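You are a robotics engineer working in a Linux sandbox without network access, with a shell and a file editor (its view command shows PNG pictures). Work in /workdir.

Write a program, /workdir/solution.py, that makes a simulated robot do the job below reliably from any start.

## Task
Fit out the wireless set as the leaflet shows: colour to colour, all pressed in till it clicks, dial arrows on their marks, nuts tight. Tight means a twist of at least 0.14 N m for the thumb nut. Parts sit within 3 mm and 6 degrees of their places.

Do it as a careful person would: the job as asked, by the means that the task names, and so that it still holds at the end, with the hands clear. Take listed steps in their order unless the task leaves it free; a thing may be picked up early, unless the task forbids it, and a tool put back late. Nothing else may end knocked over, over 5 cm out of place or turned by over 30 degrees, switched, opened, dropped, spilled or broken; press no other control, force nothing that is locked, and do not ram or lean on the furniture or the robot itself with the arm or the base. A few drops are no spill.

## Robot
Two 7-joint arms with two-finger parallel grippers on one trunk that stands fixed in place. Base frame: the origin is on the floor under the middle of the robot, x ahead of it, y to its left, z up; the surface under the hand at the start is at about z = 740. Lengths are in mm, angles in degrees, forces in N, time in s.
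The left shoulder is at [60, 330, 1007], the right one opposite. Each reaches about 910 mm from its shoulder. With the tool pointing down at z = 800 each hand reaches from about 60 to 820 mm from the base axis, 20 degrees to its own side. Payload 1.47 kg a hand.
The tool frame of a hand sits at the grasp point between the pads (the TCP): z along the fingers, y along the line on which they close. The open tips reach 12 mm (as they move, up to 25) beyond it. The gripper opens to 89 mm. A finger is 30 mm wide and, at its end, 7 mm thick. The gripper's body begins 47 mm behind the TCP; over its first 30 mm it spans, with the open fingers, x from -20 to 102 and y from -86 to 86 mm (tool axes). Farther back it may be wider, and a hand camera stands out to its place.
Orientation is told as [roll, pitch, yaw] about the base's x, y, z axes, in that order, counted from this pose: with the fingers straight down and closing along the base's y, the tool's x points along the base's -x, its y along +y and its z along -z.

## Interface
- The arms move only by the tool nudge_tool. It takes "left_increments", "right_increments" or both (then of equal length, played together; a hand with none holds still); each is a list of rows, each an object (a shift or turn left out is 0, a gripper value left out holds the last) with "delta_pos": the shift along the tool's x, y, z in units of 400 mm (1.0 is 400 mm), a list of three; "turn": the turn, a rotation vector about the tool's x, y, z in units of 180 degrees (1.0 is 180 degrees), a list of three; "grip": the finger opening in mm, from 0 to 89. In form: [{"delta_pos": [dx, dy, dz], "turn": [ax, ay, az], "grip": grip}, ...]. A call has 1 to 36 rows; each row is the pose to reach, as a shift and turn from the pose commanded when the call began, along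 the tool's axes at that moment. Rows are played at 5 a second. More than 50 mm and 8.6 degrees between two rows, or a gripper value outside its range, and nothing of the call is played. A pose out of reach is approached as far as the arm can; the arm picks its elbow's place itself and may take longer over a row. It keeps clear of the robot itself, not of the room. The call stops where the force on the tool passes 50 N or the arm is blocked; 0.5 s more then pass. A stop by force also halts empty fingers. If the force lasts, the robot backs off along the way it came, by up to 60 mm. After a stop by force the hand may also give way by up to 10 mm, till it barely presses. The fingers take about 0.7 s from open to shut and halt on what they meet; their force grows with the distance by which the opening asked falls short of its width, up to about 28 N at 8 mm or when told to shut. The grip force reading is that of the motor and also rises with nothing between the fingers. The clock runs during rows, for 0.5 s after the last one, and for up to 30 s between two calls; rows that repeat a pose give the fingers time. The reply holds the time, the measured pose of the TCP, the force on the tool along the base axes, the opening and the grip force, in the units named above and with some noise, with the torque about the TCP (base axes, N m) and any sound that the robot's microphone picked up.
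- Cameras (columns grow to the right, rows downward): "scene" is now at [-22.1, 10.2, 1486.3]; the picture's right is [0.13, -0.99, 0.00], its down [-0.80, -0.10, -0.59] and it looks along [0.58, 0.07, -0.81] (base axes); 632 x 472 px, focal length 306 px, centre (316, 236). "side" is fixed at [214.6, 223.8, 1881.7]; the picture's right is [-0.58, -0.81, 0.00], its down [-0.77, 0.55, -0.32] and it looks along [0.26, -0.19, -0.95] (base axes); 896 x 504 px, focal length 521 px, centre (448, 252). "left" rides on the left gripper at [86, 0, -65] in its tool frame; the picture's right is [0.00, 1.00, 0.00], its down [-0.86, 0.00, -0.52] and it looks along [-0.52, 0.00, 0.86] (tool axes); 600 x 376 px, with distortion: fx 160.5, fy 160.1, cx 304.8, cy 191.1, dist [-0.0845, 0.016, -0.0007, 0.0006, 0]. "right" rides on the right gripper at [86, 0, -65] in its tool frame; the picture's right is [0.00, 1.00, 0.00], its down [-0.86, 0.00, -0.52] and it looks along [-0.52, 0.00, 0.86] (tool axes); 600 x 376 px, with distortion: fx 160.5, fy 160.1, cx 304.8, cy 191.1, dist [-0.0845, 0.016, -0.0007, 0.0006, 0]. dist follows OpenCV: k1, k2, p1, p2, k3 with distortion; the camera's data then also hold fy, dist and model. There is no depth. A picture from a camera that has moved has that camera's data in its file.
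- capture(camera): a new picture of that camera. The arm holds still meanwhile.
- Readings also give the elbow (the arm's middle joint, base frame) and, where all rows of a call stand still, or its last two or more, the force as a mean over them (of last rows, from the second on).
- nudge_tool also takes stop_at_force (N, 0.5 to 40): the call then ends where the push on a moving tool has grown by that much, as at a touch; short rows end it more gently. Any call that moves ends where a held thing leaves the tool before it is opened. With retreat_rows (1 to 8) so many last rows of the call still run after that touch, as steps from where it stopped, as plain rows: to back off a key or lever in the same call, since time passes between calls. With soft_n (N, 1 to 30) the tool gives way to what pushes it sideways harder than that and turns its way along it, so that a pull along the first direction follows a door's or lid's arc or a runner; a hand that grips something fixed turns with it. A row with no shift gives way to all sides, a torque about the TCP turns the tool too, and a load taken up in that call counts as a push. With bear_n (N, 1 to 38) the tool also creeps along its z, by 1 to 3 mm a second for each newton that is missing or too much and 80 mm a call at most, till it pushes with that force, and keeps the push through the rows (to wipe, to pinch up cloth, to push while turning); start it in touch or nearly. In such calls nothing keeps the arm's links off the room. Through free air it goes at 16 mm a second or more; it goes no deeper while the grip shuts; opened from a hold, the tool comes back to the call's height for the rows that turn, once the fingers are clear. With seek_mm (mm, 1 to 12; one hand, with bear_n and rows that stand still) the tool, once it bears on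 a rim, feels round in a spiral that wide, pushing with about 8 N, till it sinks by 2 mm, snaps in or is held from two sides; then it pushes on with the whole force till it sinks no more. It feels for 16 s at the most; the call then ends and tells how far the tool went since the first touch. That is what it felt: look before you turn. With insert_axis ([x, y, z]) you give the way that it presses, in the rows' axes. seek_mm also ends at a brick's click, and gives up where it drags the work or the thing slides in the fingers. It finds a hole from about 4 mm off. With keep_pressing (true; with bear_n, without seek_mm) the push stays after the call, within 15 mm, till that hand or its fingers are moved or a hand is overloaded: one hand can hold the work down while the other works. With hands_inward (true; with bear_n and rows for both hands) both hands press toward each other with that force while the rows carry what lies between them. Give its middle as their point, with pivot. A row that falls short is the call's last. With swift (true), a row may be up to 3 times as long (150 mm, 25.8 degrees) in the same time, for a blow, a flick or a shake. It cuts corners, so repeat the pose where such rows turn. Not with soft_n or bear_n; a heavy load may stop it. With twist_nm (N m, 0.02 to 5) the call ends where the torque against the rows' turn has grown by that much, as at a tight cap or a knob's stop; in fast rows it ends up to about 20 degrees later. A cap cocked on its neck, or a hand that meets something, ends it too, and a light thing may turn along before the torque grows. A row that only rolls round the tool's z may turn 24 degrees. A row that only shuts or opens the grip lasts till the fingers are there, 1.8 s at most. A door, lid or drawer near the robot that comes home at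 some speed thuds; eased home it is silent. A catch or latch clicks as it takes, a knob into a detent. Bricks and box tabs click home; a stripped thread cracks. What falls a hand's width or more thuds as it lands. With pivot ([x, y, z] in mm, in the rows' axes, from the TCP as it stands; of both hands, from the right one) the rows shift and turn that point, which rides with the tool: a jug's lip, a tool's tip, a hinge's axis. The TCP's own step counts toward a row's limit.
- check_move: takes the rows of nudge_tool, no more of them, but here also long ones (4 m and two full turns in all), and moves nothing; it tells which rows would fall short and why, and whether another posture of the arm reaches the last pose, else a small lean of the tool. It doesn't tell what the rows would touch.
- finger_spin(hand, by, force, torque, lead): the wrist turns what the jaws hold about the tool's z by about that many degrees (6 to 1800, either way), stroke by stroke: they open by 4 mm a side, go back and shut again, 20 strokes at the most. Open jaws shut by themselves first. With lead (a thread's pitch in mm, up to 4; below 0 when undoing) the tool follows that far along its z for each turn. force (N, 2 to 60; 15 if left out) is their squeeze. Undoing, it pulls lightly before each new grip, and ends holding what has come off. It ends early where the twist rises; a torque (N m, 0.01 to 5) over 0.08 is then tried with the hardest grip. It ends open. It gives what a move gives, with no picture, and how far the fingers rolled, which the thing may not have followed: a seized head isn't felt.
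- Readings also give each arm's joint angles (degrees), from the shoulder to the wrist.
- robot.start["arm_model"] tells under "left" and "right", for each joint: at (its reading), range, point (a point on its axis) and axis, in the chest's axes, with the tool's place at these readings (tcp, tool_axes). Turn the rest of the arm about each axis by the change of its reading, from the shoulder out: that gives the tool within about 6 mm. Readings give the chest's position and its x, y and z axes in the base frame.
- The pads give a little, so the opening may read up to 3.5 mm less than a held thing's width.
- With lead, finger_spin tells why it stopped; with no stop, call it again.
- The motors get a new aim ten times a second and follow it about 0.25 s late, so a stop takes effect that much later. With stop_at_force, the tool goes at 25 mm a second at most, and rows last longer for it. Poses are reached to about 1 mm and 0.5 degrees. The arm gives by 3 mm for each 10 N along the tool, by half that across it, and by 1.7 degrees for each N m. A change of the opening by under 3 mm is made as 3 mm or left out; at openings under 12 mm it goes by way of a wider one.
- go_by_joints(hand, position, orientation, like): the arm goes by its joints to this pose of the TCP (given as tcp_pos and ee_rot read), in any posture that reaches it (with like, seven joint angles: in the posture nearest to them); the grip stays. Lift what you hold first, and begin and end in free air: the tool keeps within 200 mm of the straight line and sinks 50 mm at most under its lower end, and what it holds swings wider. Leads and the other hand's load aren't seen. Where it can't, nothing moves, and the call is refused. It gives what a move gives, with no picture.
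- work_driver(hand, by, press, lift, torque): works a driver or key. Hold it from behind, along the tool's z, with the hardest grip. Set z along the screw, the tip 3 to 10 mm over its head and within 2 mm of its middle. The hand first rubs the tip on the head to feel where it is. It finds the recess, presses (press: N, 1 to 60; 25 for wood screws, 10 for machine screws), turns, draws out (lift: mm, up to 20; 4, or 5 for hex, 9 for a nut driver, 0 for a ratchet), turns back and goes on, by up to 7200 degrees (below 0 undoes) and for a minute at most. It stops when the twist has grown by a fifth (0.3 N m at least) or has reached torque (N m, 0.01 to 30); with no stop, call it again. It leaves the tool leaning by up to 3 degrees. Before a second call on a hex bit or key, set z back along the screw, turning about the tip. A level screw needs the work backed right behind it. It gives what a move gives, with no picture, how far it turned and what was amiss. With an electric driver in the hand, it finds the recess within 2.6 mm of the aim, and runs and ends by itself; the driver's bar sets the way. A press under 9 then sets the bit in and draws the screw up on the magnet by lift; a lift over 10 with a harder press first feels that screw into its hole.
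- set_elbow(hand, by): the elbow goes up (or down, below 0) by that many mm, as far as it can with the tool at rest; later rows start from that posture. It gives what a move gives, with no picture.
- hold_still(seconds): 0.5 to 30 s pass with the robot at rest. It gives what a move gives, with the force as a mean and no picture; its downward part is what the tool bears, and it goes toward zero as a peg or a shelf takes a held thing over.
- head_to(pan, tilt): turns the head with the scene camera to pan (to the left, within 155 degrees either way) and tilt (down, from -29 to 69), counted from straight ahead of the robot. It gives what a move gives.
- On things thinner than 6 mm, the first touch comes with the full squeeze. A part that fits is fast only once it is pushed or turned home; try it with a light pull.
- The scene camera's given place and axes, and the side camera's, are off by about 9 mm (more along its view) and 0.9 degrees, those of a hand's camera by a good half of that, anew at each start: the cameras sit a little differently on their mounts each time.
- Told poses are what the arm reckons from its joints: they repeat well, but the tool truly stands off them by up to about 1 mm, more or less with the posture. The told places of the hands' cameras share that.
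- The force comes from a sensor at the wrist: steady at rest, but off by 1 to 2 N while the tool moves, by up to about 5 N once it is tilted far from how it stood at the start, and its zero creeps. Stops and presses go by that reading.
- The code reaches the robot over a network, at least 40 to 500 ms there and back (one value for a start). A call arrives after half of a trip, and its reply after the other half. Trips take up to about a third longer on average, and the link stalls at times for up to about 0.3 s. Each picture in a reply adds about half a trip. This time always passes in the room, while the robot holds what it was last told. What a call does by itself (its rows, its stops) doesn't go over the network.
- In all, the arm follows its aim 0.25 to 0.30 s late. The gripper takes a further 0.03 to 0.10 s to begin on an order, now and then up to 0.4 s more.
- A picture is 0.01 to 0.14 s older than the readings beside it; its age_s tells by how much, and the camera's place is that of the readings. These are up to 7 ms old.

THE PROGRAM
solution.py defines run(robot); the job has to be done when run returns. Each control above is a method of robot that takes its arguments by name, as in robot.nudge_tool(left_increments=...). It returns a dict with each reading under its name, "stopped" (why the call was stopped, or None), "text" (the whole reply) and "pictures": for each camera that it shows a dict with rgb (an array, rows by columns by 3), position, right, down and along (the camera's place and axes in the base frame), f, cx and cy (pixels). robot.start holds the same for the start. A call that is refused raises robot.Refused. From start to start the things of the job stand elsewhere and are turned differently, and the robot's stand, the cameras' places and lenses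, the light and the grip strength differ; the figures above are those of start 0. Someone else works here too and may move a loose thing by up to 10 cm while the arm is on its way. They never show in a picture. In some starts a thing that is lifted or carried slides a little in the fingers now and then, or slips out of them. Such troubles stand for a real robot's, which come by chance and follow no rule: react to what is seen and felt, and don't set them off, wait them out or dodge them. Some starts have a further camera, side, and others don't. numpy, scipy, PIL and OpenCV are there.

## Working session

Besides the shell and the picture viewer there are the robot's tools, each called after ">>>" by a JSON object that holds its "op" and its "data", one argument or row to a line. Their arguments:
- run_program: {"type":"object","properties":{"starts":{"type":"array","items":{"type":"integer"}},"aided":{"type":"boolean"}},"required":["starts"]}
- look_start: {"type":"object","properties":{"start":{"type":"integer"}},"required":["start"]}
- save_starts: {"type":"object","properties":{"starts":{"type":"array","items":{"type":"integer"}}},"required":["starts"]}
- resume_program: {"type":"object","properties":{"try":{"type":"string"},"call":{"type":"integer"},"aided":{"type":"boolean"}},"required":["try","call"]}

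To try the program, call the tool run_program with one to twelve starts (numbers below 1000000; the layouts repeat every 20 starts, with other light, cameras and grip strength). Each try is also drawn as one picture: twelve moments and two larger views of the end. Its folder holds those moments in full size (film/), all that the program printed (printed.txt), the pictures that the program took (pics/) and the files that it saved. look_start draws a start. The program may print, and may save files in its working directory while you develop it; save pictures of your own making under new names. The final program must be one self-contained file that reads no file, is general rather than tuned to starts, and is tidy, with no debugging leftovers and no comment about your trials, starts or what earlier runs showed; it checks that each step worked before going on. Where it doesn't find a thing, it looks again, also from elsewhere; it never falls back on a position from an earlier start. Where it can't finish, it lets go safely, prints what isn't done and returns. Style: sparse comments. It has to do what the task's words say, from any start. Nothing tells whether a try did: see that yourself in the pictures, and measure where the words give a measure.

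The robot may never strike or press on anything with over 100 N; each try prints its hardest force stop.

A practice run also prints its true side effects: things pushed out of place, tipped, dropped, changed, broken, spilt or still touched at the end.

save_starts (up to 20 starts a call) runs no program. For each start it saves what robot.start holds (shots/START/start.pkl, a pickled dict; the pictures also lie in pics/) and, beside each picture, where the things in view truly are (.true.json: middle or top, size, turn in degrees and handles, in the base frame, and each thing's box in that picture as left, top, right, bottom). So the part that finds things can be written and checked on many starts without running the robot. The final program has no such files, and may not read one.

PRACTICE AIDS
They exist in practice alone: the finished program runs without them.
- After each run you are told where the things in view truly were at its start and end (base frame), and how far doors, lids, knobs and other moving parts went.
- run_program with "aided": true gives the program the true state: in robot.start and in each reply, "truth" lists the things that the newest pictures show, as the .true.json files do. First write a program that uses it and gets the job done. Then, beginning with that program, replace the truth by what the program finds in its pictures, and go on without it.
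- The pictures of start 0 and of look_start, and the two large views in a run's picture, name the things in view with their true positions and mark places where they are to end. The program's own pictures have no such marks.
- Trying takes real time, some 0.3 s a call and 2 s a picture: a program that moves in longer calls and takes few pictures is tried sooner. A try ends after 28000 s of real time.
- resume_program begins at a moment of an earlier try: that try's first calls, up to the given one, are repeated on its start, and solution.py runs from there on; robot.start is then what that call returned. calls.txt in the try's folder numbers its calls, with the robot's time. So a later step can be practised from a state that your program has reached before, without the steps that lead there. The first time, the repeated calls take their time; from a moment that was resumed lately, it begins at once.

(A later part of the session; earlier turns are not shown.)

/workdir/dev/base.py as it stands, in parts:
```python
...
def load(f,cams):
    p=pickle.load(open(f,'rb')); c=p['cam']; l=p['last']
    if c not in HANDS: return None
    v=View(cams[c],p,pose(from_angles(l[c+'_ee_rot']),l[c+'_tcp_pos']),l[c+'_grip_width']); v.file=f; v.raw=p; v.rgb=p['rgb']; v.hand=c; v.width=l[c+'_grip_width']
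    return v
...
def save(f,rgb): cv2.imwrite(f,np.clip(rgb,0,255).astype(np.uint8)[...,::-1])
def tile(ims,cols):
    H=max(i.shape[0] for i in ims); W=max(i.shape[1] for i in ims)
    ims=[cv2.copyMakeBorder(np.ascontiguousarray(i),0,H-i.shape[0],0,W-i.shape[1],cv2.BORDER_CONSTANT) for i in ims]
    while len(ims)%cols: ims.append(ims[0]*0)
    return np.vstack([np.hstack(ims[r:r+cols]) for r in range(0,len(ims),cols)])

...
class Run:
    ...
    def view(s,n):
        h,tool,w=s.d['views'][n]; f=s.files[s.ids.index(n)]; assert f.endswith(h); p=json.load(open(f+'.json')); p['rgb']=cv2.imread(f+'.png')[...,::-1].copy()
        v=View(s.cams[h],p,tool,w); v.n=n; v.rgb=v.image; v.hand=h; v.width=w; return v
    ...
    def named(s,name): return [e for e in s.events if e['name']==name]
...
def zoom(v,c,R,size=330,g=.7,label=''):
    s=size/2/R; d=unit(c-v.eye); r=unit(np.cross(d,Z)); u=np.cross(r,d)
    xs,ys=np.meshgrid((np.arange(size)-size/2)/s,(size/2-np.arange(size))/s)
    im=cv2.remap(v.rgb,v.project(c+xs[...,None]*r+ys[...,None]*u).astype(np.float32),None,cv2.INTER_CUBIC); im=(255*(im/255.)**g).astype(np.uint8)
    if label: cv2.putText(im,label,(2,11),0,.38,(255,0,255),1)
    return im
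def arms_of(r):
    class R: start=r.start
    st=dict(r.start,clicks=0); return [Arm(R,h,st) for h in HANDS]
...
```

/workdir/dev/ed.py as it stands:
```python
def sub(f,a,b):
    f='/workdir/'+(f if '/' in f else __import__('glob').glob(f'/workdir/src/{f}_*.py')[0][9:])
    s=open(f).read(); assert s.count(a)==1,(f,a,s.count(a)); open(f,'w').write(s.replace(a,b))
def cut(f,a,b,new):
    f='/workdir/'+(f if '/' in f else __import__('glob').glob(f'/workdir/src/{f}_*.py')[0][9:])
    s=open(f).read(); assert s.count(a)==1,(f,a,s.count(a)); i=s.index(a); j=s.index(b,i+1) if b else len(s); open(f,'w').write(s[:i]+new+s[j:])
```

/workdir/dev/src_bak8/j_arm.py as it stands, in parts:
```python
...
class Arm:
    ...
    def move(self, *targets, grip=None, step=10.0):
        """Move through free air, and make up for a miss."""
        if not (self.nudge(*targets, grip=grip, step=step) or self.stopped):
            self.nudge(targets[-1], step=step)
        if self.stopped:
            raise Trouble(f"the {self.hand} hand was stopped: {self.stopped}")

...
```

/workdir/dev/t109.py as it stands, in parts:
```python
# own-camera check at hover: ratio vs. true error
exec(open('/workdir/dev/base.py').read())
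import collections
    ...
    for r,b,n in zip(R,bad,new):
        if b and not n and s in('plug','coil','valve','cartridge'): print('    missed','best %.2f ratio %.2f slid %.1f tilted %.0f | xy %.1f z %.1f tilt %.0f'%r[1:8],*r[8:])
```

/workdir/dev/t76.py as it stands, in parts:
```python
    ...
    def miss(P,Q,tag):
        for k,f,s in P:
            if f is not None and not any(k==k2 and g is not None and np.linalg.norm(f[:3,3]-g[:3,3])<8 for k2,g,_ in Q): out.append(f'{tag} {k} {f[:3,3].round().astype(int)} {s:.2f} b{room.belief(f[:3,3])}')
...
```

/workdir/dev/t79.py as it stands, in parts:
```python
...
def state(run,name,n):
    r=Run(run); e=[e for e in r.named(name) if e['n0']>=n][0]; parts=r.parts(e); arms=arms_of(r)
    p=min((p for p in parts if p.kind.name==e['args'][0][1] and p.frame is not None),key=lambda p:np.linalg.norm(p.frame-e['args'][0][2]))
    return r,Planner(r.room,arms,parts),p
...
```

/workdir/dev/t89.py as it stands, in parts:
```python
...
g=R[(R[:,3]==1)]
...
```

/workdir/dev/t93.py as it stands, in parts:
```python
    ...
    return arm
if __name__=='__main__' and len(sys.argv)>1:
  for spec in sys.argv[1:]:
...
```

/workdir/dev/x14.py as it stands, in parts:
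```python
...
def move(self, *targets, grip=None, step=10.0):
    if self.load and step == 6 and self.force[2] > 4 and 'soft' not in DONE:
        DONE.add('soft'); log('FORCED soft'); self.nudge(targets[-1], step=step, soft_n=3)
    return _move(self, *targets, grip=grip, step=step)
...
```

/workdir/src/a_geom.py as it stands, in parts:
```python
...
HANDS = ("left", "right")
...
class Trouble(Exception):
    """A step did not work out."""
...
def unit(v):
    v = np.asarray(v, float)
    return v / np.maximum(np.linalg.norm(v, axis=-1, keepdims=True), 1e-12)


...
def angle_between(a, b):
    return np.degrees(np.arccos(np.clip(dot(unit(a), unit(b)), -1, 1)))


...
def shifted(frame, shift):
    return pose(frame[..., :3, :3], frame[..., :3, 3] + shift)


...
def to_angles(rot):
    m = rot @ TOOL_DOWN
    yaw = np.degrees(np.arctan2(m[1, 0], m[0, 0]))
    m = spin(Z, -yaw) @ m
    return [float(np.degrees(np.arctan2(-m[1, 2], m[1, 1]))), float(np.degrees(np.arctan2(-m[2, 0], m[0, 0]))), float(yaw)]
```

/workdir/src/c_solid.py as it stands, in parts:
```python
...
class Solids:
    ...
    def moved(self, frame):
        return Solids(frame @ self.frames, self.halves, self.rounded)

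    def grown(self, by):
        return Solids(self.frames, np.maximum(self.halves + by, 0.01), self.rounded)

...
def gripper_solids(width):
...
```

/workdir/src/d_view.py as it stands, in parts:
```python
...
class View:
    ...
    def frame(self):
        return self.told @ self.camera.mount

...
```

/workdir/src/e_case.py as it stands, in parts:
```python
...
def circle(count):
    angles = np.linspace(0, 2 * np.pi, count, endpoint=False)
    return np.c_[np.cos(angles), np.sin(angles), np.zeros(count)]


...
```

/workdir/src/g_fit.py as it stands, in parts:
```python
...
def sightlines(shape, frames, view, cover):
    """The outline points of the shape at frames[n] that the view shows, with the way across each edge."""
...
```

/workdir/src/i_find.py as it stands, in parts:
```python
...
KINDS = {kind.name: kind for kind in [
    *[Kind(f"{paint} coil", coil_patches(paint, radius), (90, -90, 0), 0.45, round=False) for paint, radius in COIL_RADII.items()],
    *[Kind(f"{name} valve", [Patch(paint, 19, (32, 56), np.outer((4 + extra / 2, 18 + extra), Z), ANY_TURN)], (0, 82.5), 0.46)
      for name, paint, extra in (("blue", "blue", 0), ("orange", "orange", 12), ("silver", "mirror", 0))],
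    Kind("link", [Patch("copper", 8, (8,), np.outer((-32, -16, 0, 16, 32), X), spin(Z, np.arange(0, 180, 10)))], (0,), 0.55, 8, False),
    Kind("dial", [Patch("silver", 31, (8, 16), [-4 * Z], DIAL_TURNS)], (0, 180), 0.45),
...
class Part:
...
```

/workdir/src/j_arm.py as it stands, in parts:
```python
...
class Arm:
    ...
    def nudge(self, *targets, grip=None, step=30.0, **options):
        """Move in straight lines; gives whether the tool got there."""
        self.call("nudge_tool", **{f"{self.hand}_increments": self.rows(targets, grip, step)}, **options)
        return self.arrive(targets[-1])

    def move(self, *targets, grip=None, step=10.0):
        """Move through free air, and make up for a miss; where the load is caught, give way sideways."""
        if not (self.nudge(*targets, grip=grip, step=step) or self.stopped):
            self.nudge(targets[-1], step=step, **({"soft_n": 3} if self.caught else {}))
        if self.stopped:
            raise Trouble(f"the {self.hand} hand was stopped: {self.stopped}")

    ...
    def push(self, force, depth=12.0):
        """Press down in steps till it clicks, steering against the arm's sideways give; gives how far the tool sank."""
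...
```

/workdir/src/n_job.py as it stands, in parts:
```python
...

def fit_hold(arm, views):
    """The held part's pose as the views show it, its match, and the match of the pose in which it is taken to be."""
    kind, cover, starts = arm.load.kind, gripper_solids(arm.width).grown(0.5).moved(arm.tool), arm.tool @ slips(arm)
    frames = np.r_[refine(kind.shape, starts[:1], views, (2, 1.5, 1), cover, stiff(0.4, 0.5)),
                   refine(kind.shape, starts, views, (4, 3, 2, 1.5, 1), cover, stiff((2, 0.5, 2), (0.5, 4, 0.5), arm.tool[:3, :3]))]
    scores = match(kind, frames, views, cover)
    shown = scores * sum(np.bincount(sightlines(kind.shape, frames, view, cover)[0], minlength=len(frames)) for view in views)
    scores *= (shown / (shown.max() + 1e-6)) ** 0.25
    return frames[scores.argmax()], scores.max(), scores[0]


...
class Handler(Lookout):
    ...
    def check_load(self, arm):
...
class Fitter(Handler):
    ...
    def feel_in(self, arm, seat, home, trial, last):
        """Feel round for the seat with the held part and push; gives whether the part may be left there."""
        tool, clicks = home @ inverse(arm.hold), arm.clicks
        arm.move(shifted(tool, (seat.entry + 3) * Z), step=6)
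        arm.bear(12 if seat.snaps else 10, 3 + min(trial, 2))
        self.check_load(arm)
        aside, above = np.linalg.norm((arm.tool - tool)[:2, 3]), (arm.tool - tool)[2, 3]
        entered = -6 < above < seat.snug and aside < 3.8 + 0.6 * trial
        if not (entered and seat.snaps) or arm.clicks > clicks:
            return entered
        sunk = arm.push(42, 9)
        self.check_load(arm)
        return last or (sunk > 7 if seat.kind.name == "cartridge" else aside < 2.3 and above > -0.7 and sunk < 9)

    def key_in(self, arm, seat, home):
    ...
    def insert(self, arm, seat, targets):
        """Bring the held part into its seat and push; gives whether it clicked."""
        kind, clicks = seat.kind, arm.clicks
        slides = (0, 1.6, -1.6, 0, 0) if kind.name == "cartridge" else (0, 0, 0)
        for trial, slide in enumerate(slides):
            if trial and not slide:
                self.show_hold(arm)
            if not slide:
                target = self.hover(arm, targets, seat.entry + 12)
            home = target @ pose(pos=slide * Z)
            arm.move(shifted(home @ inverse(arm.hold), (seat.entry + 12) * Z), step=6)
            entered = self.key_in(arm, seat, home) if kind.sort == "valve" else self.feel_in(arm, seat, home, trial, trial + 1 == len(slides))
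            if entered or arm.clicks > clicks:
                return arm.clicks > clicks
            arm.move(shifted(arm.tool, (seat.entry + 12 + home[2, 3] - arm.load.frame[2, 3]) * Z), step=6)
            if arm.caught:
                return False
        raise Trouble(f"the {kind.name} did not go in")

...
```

```bash
cd /workdir
python - <<'E'
exec(open('/workdir/dev/ed.py').read())
sub('j','''        """Move through free air, and make up for a miss; where the load is caught, give way sideways."""''','''        """Move through free air, and make up for a miss."""''')
sub('j',''', **({"soft_n": 3} if self.caught else {}))''',')')
sub('n','''        return last or (sunk > 7 if seat.kind.name == "cartridge" else aside < 2.3 and above > -0.7 and sunk < 9)
''','''        if seat.kind.name == "cartridge":
            return last or sunk > 7
        return aside < 2.3 and above > -0.7 and (sunk < 9 if seat.kind.round else last and sunk < 3)

    def draw_out(self, arm, seat, home):
        """Lift the held part off its seat, or push it home if it proves to stick in it; gives whether it came off."""
        rise = (seat.entry + 12 + home[2, 3] - arm.load.frame[2, 3]) * Z
        top = shifted(arm.tool, rise)
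        arm.nudge(top, step=6)
        self.check_load(arm)
        if not arm.caught:
            arm.move(top, step=6)
            return True
        arm.nudge(shifted(arm.aim, -rise), step=6)
        if seat.snaps:
            arm.push(42, 9)
            self.check_load(arm)
        return False
''')
cut('n','            if entered or arm.clicks > clicks:\n                return arm.clicks > clicks','        raise Trouble(f"the {kind.name} did not go in")','''            if entered or arm.clicks > clicks or not self.draw_out(arm, seat, home):
                return arm.clicks > clicks
''')
E
cat > dev/t110.py <<'E'
# offline: cases of held parts with outside views whose believed hold is true; perturb the belief and refit
exec(open('/workdir/dev/base.py').read())
import collections
def cases(sorts=None,runs='020'):
    for d in sorted(glob.glob(f'/workdir/runs/{runs}_*')):
        r=Run(d.split('/')[-1]); arms=arms_of(r)
        for e in r.named('fit_hold'):
            a=e['args'][0]; k=KINDS[a[5][1]]
            if len(e['args'][1])<3 or 'result' not in e or (sorts and k.sort not in sorts): continue
            f=a[2]@a[4]; T=[t for t in e['truth'] if 'centre' in t and k.name in t['name']]
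            t=min(T,key=lambda t:np.linalg.norm(t['centre']-f[:3,3])) if T else None
            arm=arms[HANDS.index(a[1])]; arm.state[arm.hand+'_ee_rot']=to_angles(a[2][:3,:3]); arm.state[arm.hand+'_tcp_pos']=a[2][:3,3]; arm.state[arm.hand+'_grip_width']=a[3]
            arm.hold=a[4]; arm.load=Part(k,f)
            yield d[-3:],e,arm,[r.view(n) for _,n in e['args'][1]],t
def true_err(k,f,t):
    if t is None: return np.nan,np.nan
    c=f[:3,3]-{'coil':13.5,'valve':2,'plug':1}.get(k.sort,0)*f[:3,2]; d=np.linalg.norm(t['centre']-c)
    if d>40: return np.nan,np.nan
    return d,(abs(angle_between(f[:3,2],Z)-t.get('tilt',0)) if k.name!='cartridge' else 0)
if __name__=='__main__' and len(sys.argv)>1:
    for name,e,arm,views,t in cases(sys.argv[1:]):
        k=arm.load.kind; f=arm.load.frame; g,b,kept=fit_hold(arm,views)
        print(name,e['n0'],'%-12s'%k.name,'w%.0f'%arm.width,'belief err %.1f %.0f'%true_err(k,f,t),'| fit err %.1f %.0f'%true_err(k,g,t),'| moved %.1f %.0f'%(np.linalg.norm((g-f)[:3,3]),angle_between(g[:3,2],f[:3,2])),'best %.2f ratio %.2f'%(b/k.sure,b/max(kept,.01)))
E
OMP_NUM_THREADS=1 python dev/t110.py coil
```

```text
923 715 green coil   w19 belief err 0.5 0 | fit err 0.4 1 | moved 0.4 0 best 1.16 ratio 1.01
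923 745 green coil   w19 belief err 6.6 10 | fit err 1.0 1 | moved 4.1 13 best 1.20 ratio 1.93
923 806 red coil     w19 belief err 0.9 0 | fit err 0.8 0 | moved 0.8 0 best 1.34 ratio 1.03
923 820 red coil     w19 belief err 0.3 0 | fit err 0.7 0 | moved 0.7 0 best 1.35 ratio 1.04
923 851 red coil     w19 belief err 5.1 6 | fit err 0.9 0 | moved 3.8 7 best 1.43 ratio 1.79
923 905 cream coil   w19 belief err 1.4 0 | fit err 0.6 0 | moved 1.6 0 best 1.31 ratio 1.07
923 918 cream coil   w19 belief err 1.3 0 | fit err 0.9 0 | moved 1.7 0 best 1.34 ratio 1.09
923 932 cream coil   w19 belief err 1.1 0 | fit err 0.8 0 | moved 1.4 1 best 1.35 ratio 1.06
923 1041 cream coil   w19 belief err 1.4 1 | fit err 0.5 0 | moved 1.6 1 best 1.21 ratio 1.13
923 1067 cream coil   w19 belief err 2.2 2 | fit err 0.8 0 | moved 1.1 2 best 1.38 ratio 1.21
924 925 green coil   w19 belief err 0.3 1 | fit err 1.1 0 | moved 1.0 1 best 1.41 ratio 1.04
924 953 green coil   w19 belief err 3.9 3 | fit err 0.9 1 | moved 2.8 7 best 1.23 ratio 1.44
924 1003 red coil     w19 belief err 2.5 1 | fit err 1.1 1 | moved 2.5 1 best 1.37 ratio 1.23
924 1032 red coil     w19 belief err 7.1 13 | fit err 0.9 0 | moved 4.1 13 best 1.43 ratio 1.95
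924 1090 cream coil   w19 belief err 0.5 1 | fit err 1.2 0 | moved 0.8 2 best 1.13 ratio 1.11
924 1101 cream coil   w19 belief err 0.6 1 | fit err 1.2 0 | moved 0.7 2 best 1.08 ratio 1.09
924 1125 cream coil   w19 belief err 4.6 7 | fit err 2.2 1 | moved 3.9 10 best 1.27 ratio 1.76
924 1151 cream coil   w19 belief err 1.8 1 | fit err 1.7 0 | moved 0.1 1 best 1.34 ratio 1.02
925 712 green coil   w19 belief err 1.8 0 | fit err 1.8 0 | moved 2.2 0 best 1.50 ratio 1.17
925 725 green coil   w19 belief err 1.3 1 | fit err 0.8 0 | moved 0.9 1 best 1.46 ratio 1.02
925 823 green coil   w72 belief err 2.1 1 | fit err 1.4 1 | moved 2.4 1 best 1.38 ratio 1.24
925 851 green coil   w19 belief err 0.9 1 | fit err 1.1 2 | moved 1.2 4 best 1.48 ratio 1.02
925 898 red coil     w19 belief err 2.5 0 | fit err 0.8 0 | moved 2.7 0 best 1.61 ratio 1.21
925 922 red coil     w19 belief err 5.2 6 | fit err 0.6 2 | moved 3.3 9 best 1.38 ratio 1.27
925 950 red coil     w19 belief err 0.4 1 | fit err 0.4 0 | moved 0.7 1 best 1.38 ratio 1.04
925 1006 cream coil   w19 belief err 1.1 0 | fit err 1.1 1 | moved 0.5 1 best 1.27 ratio 1.03
925 1023 cream coil   w19 belief err 1.4 0 | fit err 1.1 0 | moved 0.8 1 best 1.37 ratio 1.02
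925 1131 cream coil   w19 belief err 15.7 2 | fit err 5.3 21 | moved 15.7 23 best 1.12 ratio 2.07
925 1523 cream coil   w19 belief err 1.4 4 | fit err 1.4 0 | moved 2.0 4 best 1.25 ratio 1.14
937 911 green coil   w19 belief err 0.9 0 | fit err 0.7 1 | moved 1.4 1 best 1.37 ratio 1.16
937 933 green coil   w19 belief err 8.9 14 | fit err 1.6 0 | moved 4.3 14 best 1.23 ratio 2.11
937 1000 green coil   w19 belief err 1.8 0 | fit err 2.0 1 | moved 3.6 2 best 1.31 ratio 1.24
937 1052 red coil     w19 belief err 1.1 0 | fit err 1.2 1 | moved 0.9 1 best 1.40 ratio 1.06
937 1124 red coil     w19 belief err 14.8 4 | fit err 2.1 1 | moved 13.1 3 best 1.22 ratio 2.85
937 1185 cream coil   w19 belief err 1.6 1 | fit err 1.0 1 | moved 2.2 0 best 1.11 ratio 1.09
937 1199 cream coil   w19 belief err 1.7 1 | fit err 0.8 1 | moved 2.3 1 best 1.09 ratio 1.10
937 1227 cream coil   w19 belief err 7.0 9 | fit err 2.1 0 | moved 2.8 9 best 1.19 ratio 1.23
```

```bash
cd /workdir && OMP_NUM_THREADS=1 python dev/t110.py plug valve knob dial nut cartridge link | awk '{$1=$1};1' | sed 's/belief err/B/; s/fit err/F/; s/moved/M/; s/best //; s/ratio //' | paste - - | cut -c1-200
```

```text
923 141 link w16 B 0.4 0 | F 0.9 1 | M 1.0 0 0.96 1.04	923 194 nut w22 B 1.3 0 | F 0.7 1 | M 0.7 1 0.90 1.08
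923 272 dial w35 B 2.2 0 | F 1.6 0 | M 0.7 0 1.01 1.06	923 368 red plug w38 B 3.3 1 | F 1.2 1 | M 4.0 0 1.21 1.35
923 393 red plug w14 B 1.7 1 | F 1.1 0 | M 0.8 1 1.34 1.04	923 422 red plug w13 B 6.5 17 | F 1.2 2 | M 7.0 23 0.93 2.40
923 440 red plug w13 B 0.9 1 | F 1.7 0 | M 1.2 1 1.17 1.10	923 489 yellow plug w13 B 1.1 0 | F 1.1 1 | M 0.3 1 0.93 1.01
923 519 yellow plug w13 B 6.2 28 | F 0.5 4 | M 5.9 24 0.77 2.82	923 535 yellow plug w13 B 1.3 4 | F 0.9 2 | M 0.6 2 0.74 1.00
923 578 blue plug w14 B 1.3 0 | F 0.8 3 | M 1.5 3 1.13 1.09	923 618 blue plug w14 B 6.2 36 | F 0.9 4 | M 6.5 41 0.98 3.06
923 631 blue plug w14 B 1.2 4 | F 0.5 3 | M 1.3 1 0.99 1.11	923 653 blue plug w14 B 5.0 1 | F 1.2 1 | M 4.0 0 1.11 1.68
923 667 blue plug w14 B 1.2 2 | F 2.7 0 | M 1.5 2 0.97 1.14	923 1127 blue valve w43 B nan nan | F nan nan | M 1.6 1 1.18 1.14
923 1175 blue valve w44 B nan nan | F nan nan | M 0.6 0 1.28 1.00	924 163 link w16 B 0.8 0 | F 0.6 0 | M 0.5 0 1.09 1.03
924 209 nut w21 B 1.2 0 | F 2.1 5 | M 1.5 5 1.21 1.06	924 273 dial w34 B 2.1 0 | F 1.9 1 | M 0.5 0 1.15 1.01
924 334 red plug w13 B 2.2 1 | F 2.8 1 | M 2.7 1 1.08 1.73	924 363 red plug w13 B 13.9 45 | F 1.4 3 | M 12.4 48 1.12 13.84
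924 380 red plug w13 B 2.0 3 | F 0.9 1 | M 1.3 2 1.07 1.17	924 405 red plug w13 B 3.5 3 | F 0.6 4 | M 3.2 1 1.01 1.92
924 419 red plug w13 B 0.5 3 | F 0.7 1 | M 0.5 2 1.07 1.09	924 469 yellow plug w13 B 0.9 0 | F 0.9 0 | M 0.3 0 0.95 1.00
924 484 yellow plug w13 B 1.0 0 | F 1.6 1 | M 1.0 1 0.99 1.05	924 548 yellow plug w14 B 2.3 1 | F 1.2 1 | M 1.7 1 1.12 1.12
924 568 yellow plug w14 B 7.9 26 | F 1.3 0 | M 8.0 26 0.97 3.28	924 594 yellow plug w14 B 0.8 1 | F 1.3 0 | M 0.8 1 1.08 1.11
924 662 blue plug w14 B 0.5 1 | F 0.7 2 | M 0.4 3 1.08 1.02	924 694 blue plug w13 B 12.7 17 | F 12.3 50 | M 9.4 69 0.57 2.21
924 708 blue plug w13 B 13.3 86 | F 13.3 41 | M 7.3 44 0.55 1.18	924 725 blue plug w13 B 14.3 84 | F 12.5 14 | M 12.9 70 0.63 1.42
924 740 blue plug w13 B 13.6 86 | F 11.2 72 | M 2.9 13 0.55 1.40	924 758 blue plug w13 B 13.7 86 | F 12.0 40 | M 3.1 47 0.57 1.49
924 787 blue plug w13 B 12.5 87 | F 9.4 74 | M 3.4 13 0.58 1.40	924 884 blue plug w14 B 0.7 2 | F 1.2 1 | M 1.1 1 1.20 1.11
924 1223 blue valve w44 B nan nan | F nan nan | M 1.1 2 1.38 1.04	925 131 cartridge w12 B 1.4 0 | F 1.2 0 | M 0.7 4 1.14 1.03
925 153 cartridge w12 B 1.4 0 | F 1.3 0 | M 1.1 2 1.10 1.03	925 195 knob w24 B 2.1 0 | F 1.0 6 | M 1.2 6 1.01 1.05
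925 215 knob w24 B 1.0 0 | F 0.8 0 | M 0.3 0 0.94 1.04	925 299 red plug w14 B 0.6 0 | F 1.0 2 | M 1.1 2 1.16 1.10
925 325 red plug w14 B 5.2 10 | F 0.5 0 | M 5.5 11 1.02 3.42	925 381 yellow plug w13 B 1.0 0 | F 0.5 1 | M 1.2 1 1.26 1.21
925 403 yellow plug w14 B 4.5 21 | F 16.7 22 | M 15.1 45 0.41 3.30	925 416 yellow plug w14 B 17.4 22 | F 18.8 32 | M 1.7 10 0.40 1.30
925 431 yellow plug w14 B 15.8 66 | F 1.1 3 | M 14.0 69 1.08 4.18	925 538 blue plug w13 B 1.2 0 | F 0.9 2 | M 1.8 2 1.06 1.28
925 574 blue plug w13 B 6.8 23 | F 0.7 1 | M 6.7 25 0.77 3.16	925 595 blue plug w13 B 0.9 1 | F 0.8 1 | M 0.1 0 0.87 1.00
925 1599 silver valve w43 B nan nan | F nan nan | M 1.2 1 1.25 1.01	925 1653 silver valve w44 B nan nan | F nan nan | M 1.4 1 1.32 1.01
925 1711 orange valve w44 B nan nan | F nan nan | M 2.1 1 1.14 1.13	925 1760 orange valve w43 B nan nan | F nan nan | M 2.5 0 1.12 1.27
937 123 cartridge w12 B 1.3 0 | F 1.3 0 | M 1.1 0 0.97 1.05	937 167 knob w24 B 1.2 1 | F 2.6 47 | M 2.7 46 0.87 1.14
937 189 knob w24 B 1.0 1 | F 3.4 7 | M 3.7 8 1.00 1.21	937 233 red plug w14 B 1.3 0 | F 1.2 0 | M 1.5 0 0.97 1.05
937 259 red plug w13 B 6.8 25 | F 2.1 2 | M 5.2 27 1.09 2.54	937 275 red plug w13 B 2.4 2 | F 1.2 2 | M 2.2 4 1.10 1.06
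937 321 yellow plug w13 B 0.5 0 | F 3.7 8 | M 3.1 8 0.99 1.36	937 345 yellow plug w14 B 3.6 6 | F 3.3 13 | M 0.5 23 0.80 1.42
937 373 yellow plug w14 B 16.4 78 | F 1.1 8 | M 15.0 70 0.75 4.60	937 398 yellow plug w14 B 0.9 9 | F 1.4 2 | M 1.9 11 0.78 2.17
937 445 blue plug w14 B 1.1 0 | F 1.4 1 | M 0.7 1 1.13 1.02	937 466 blue plug w13 B 4.2 29 | F 1.2 2 | M 5.1 29 1.26 2.77
937 483 blue plug w13 B 1.7 2 | F 1.6 2 | M 0.7 0 1.13 1.00	937 507 blue plug w13 B 1.9 0 | F 1.6 3 | M 1.6 5 0.99 1.05
937 527 blue plug w13 B 1.4 2 | F 0.8 2 | M 1.3 4 0.95 1.03	937 550 blue plug w13 B 1.6 0 | F 1.6 2 | M 1.0 3 1.06 1.05
937 576 blue plug w13 B 1.7 1 | F 1.5 5 | M 0.8 4 0.90 1.04	937 863 blue plug w14 B 1.1 0 | F 1.5 0 | M 1.8 0 1.07 1.19
937 1302 silver valve w44 B 0.4 0 | F 1.3 0 | M 1.1 0 1.29 1.03	937 1322 silver valve w44 B 0.8 1 | F 1.1 1 | M 1.4 2 1.32 1.12
937 1341 silver valve w44 B 0.2 0 | F 2.0 5 | M 2.3 5 1.28 1.02	937 1399 silver valve w44 B nan nan | F nan nan | M 2.5 4 1.08 1.53
937 1532 orange valve w43 B nan nan | F nan nan | M 3.5 2 0.97 1.25	
```

```bash
cd /workdir && cat > dev/t111.py <<'E'
# held part: believed (green) and fitted (magenta) in the views of the given fit_hold events
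exec(open('/workdir/dev/t110.py').read().split("if __name__")[0])
want=[tuple(s.split(':')) for s in sys.argv[1:]]; ims=[]
for name,e,arm,views,t in cases():
    if (name,str(e['n0'])) not in want: continue
    k=arm.load.kind; f=arm.load.frame; g=fit_hold(arm,views)[0]; row=[]
    for v in views:
        c=f[:3,3]; R=k.size*1.8; size=250; im=zoom(v,c,R,size,label=f'{name} v{v.n} d{np.linalg.norm(v.eye-c):.0f}')
        d=unit(c-v.eye); rr=unit(np.cross(d,Z)); u=np.cross(rr,d)
        cover=gripper_solids(arm.width).grown(.5).moved(arm.tool)
        for F,col in ((f,(0,255,0)),(g,(255,0,255))):
            P=sightlines(k.shape,F[None],v,cover)[1]-v.eye; P=P/(P@d)[:,None]*np.linalg.norm(c-v.eye)
            for x,y in zip(P@rr,P@u): cv2.circle(im,(int(16*(size/2+x*size/2/R)),int(16*(size/2-y*size/2/R))),14,col,-1,cv2.LINE_AA,4)
        row.append(im)
    ims+=row+[row[0]*0]*(4-len(row))
save('/tmp/a.png',tile(ims,4))
E
OMP_NUM_THREADS=1 python dev/t111.py 924:694 925:403 937:321 937:167 925:1131
```

```text
(no output)
```

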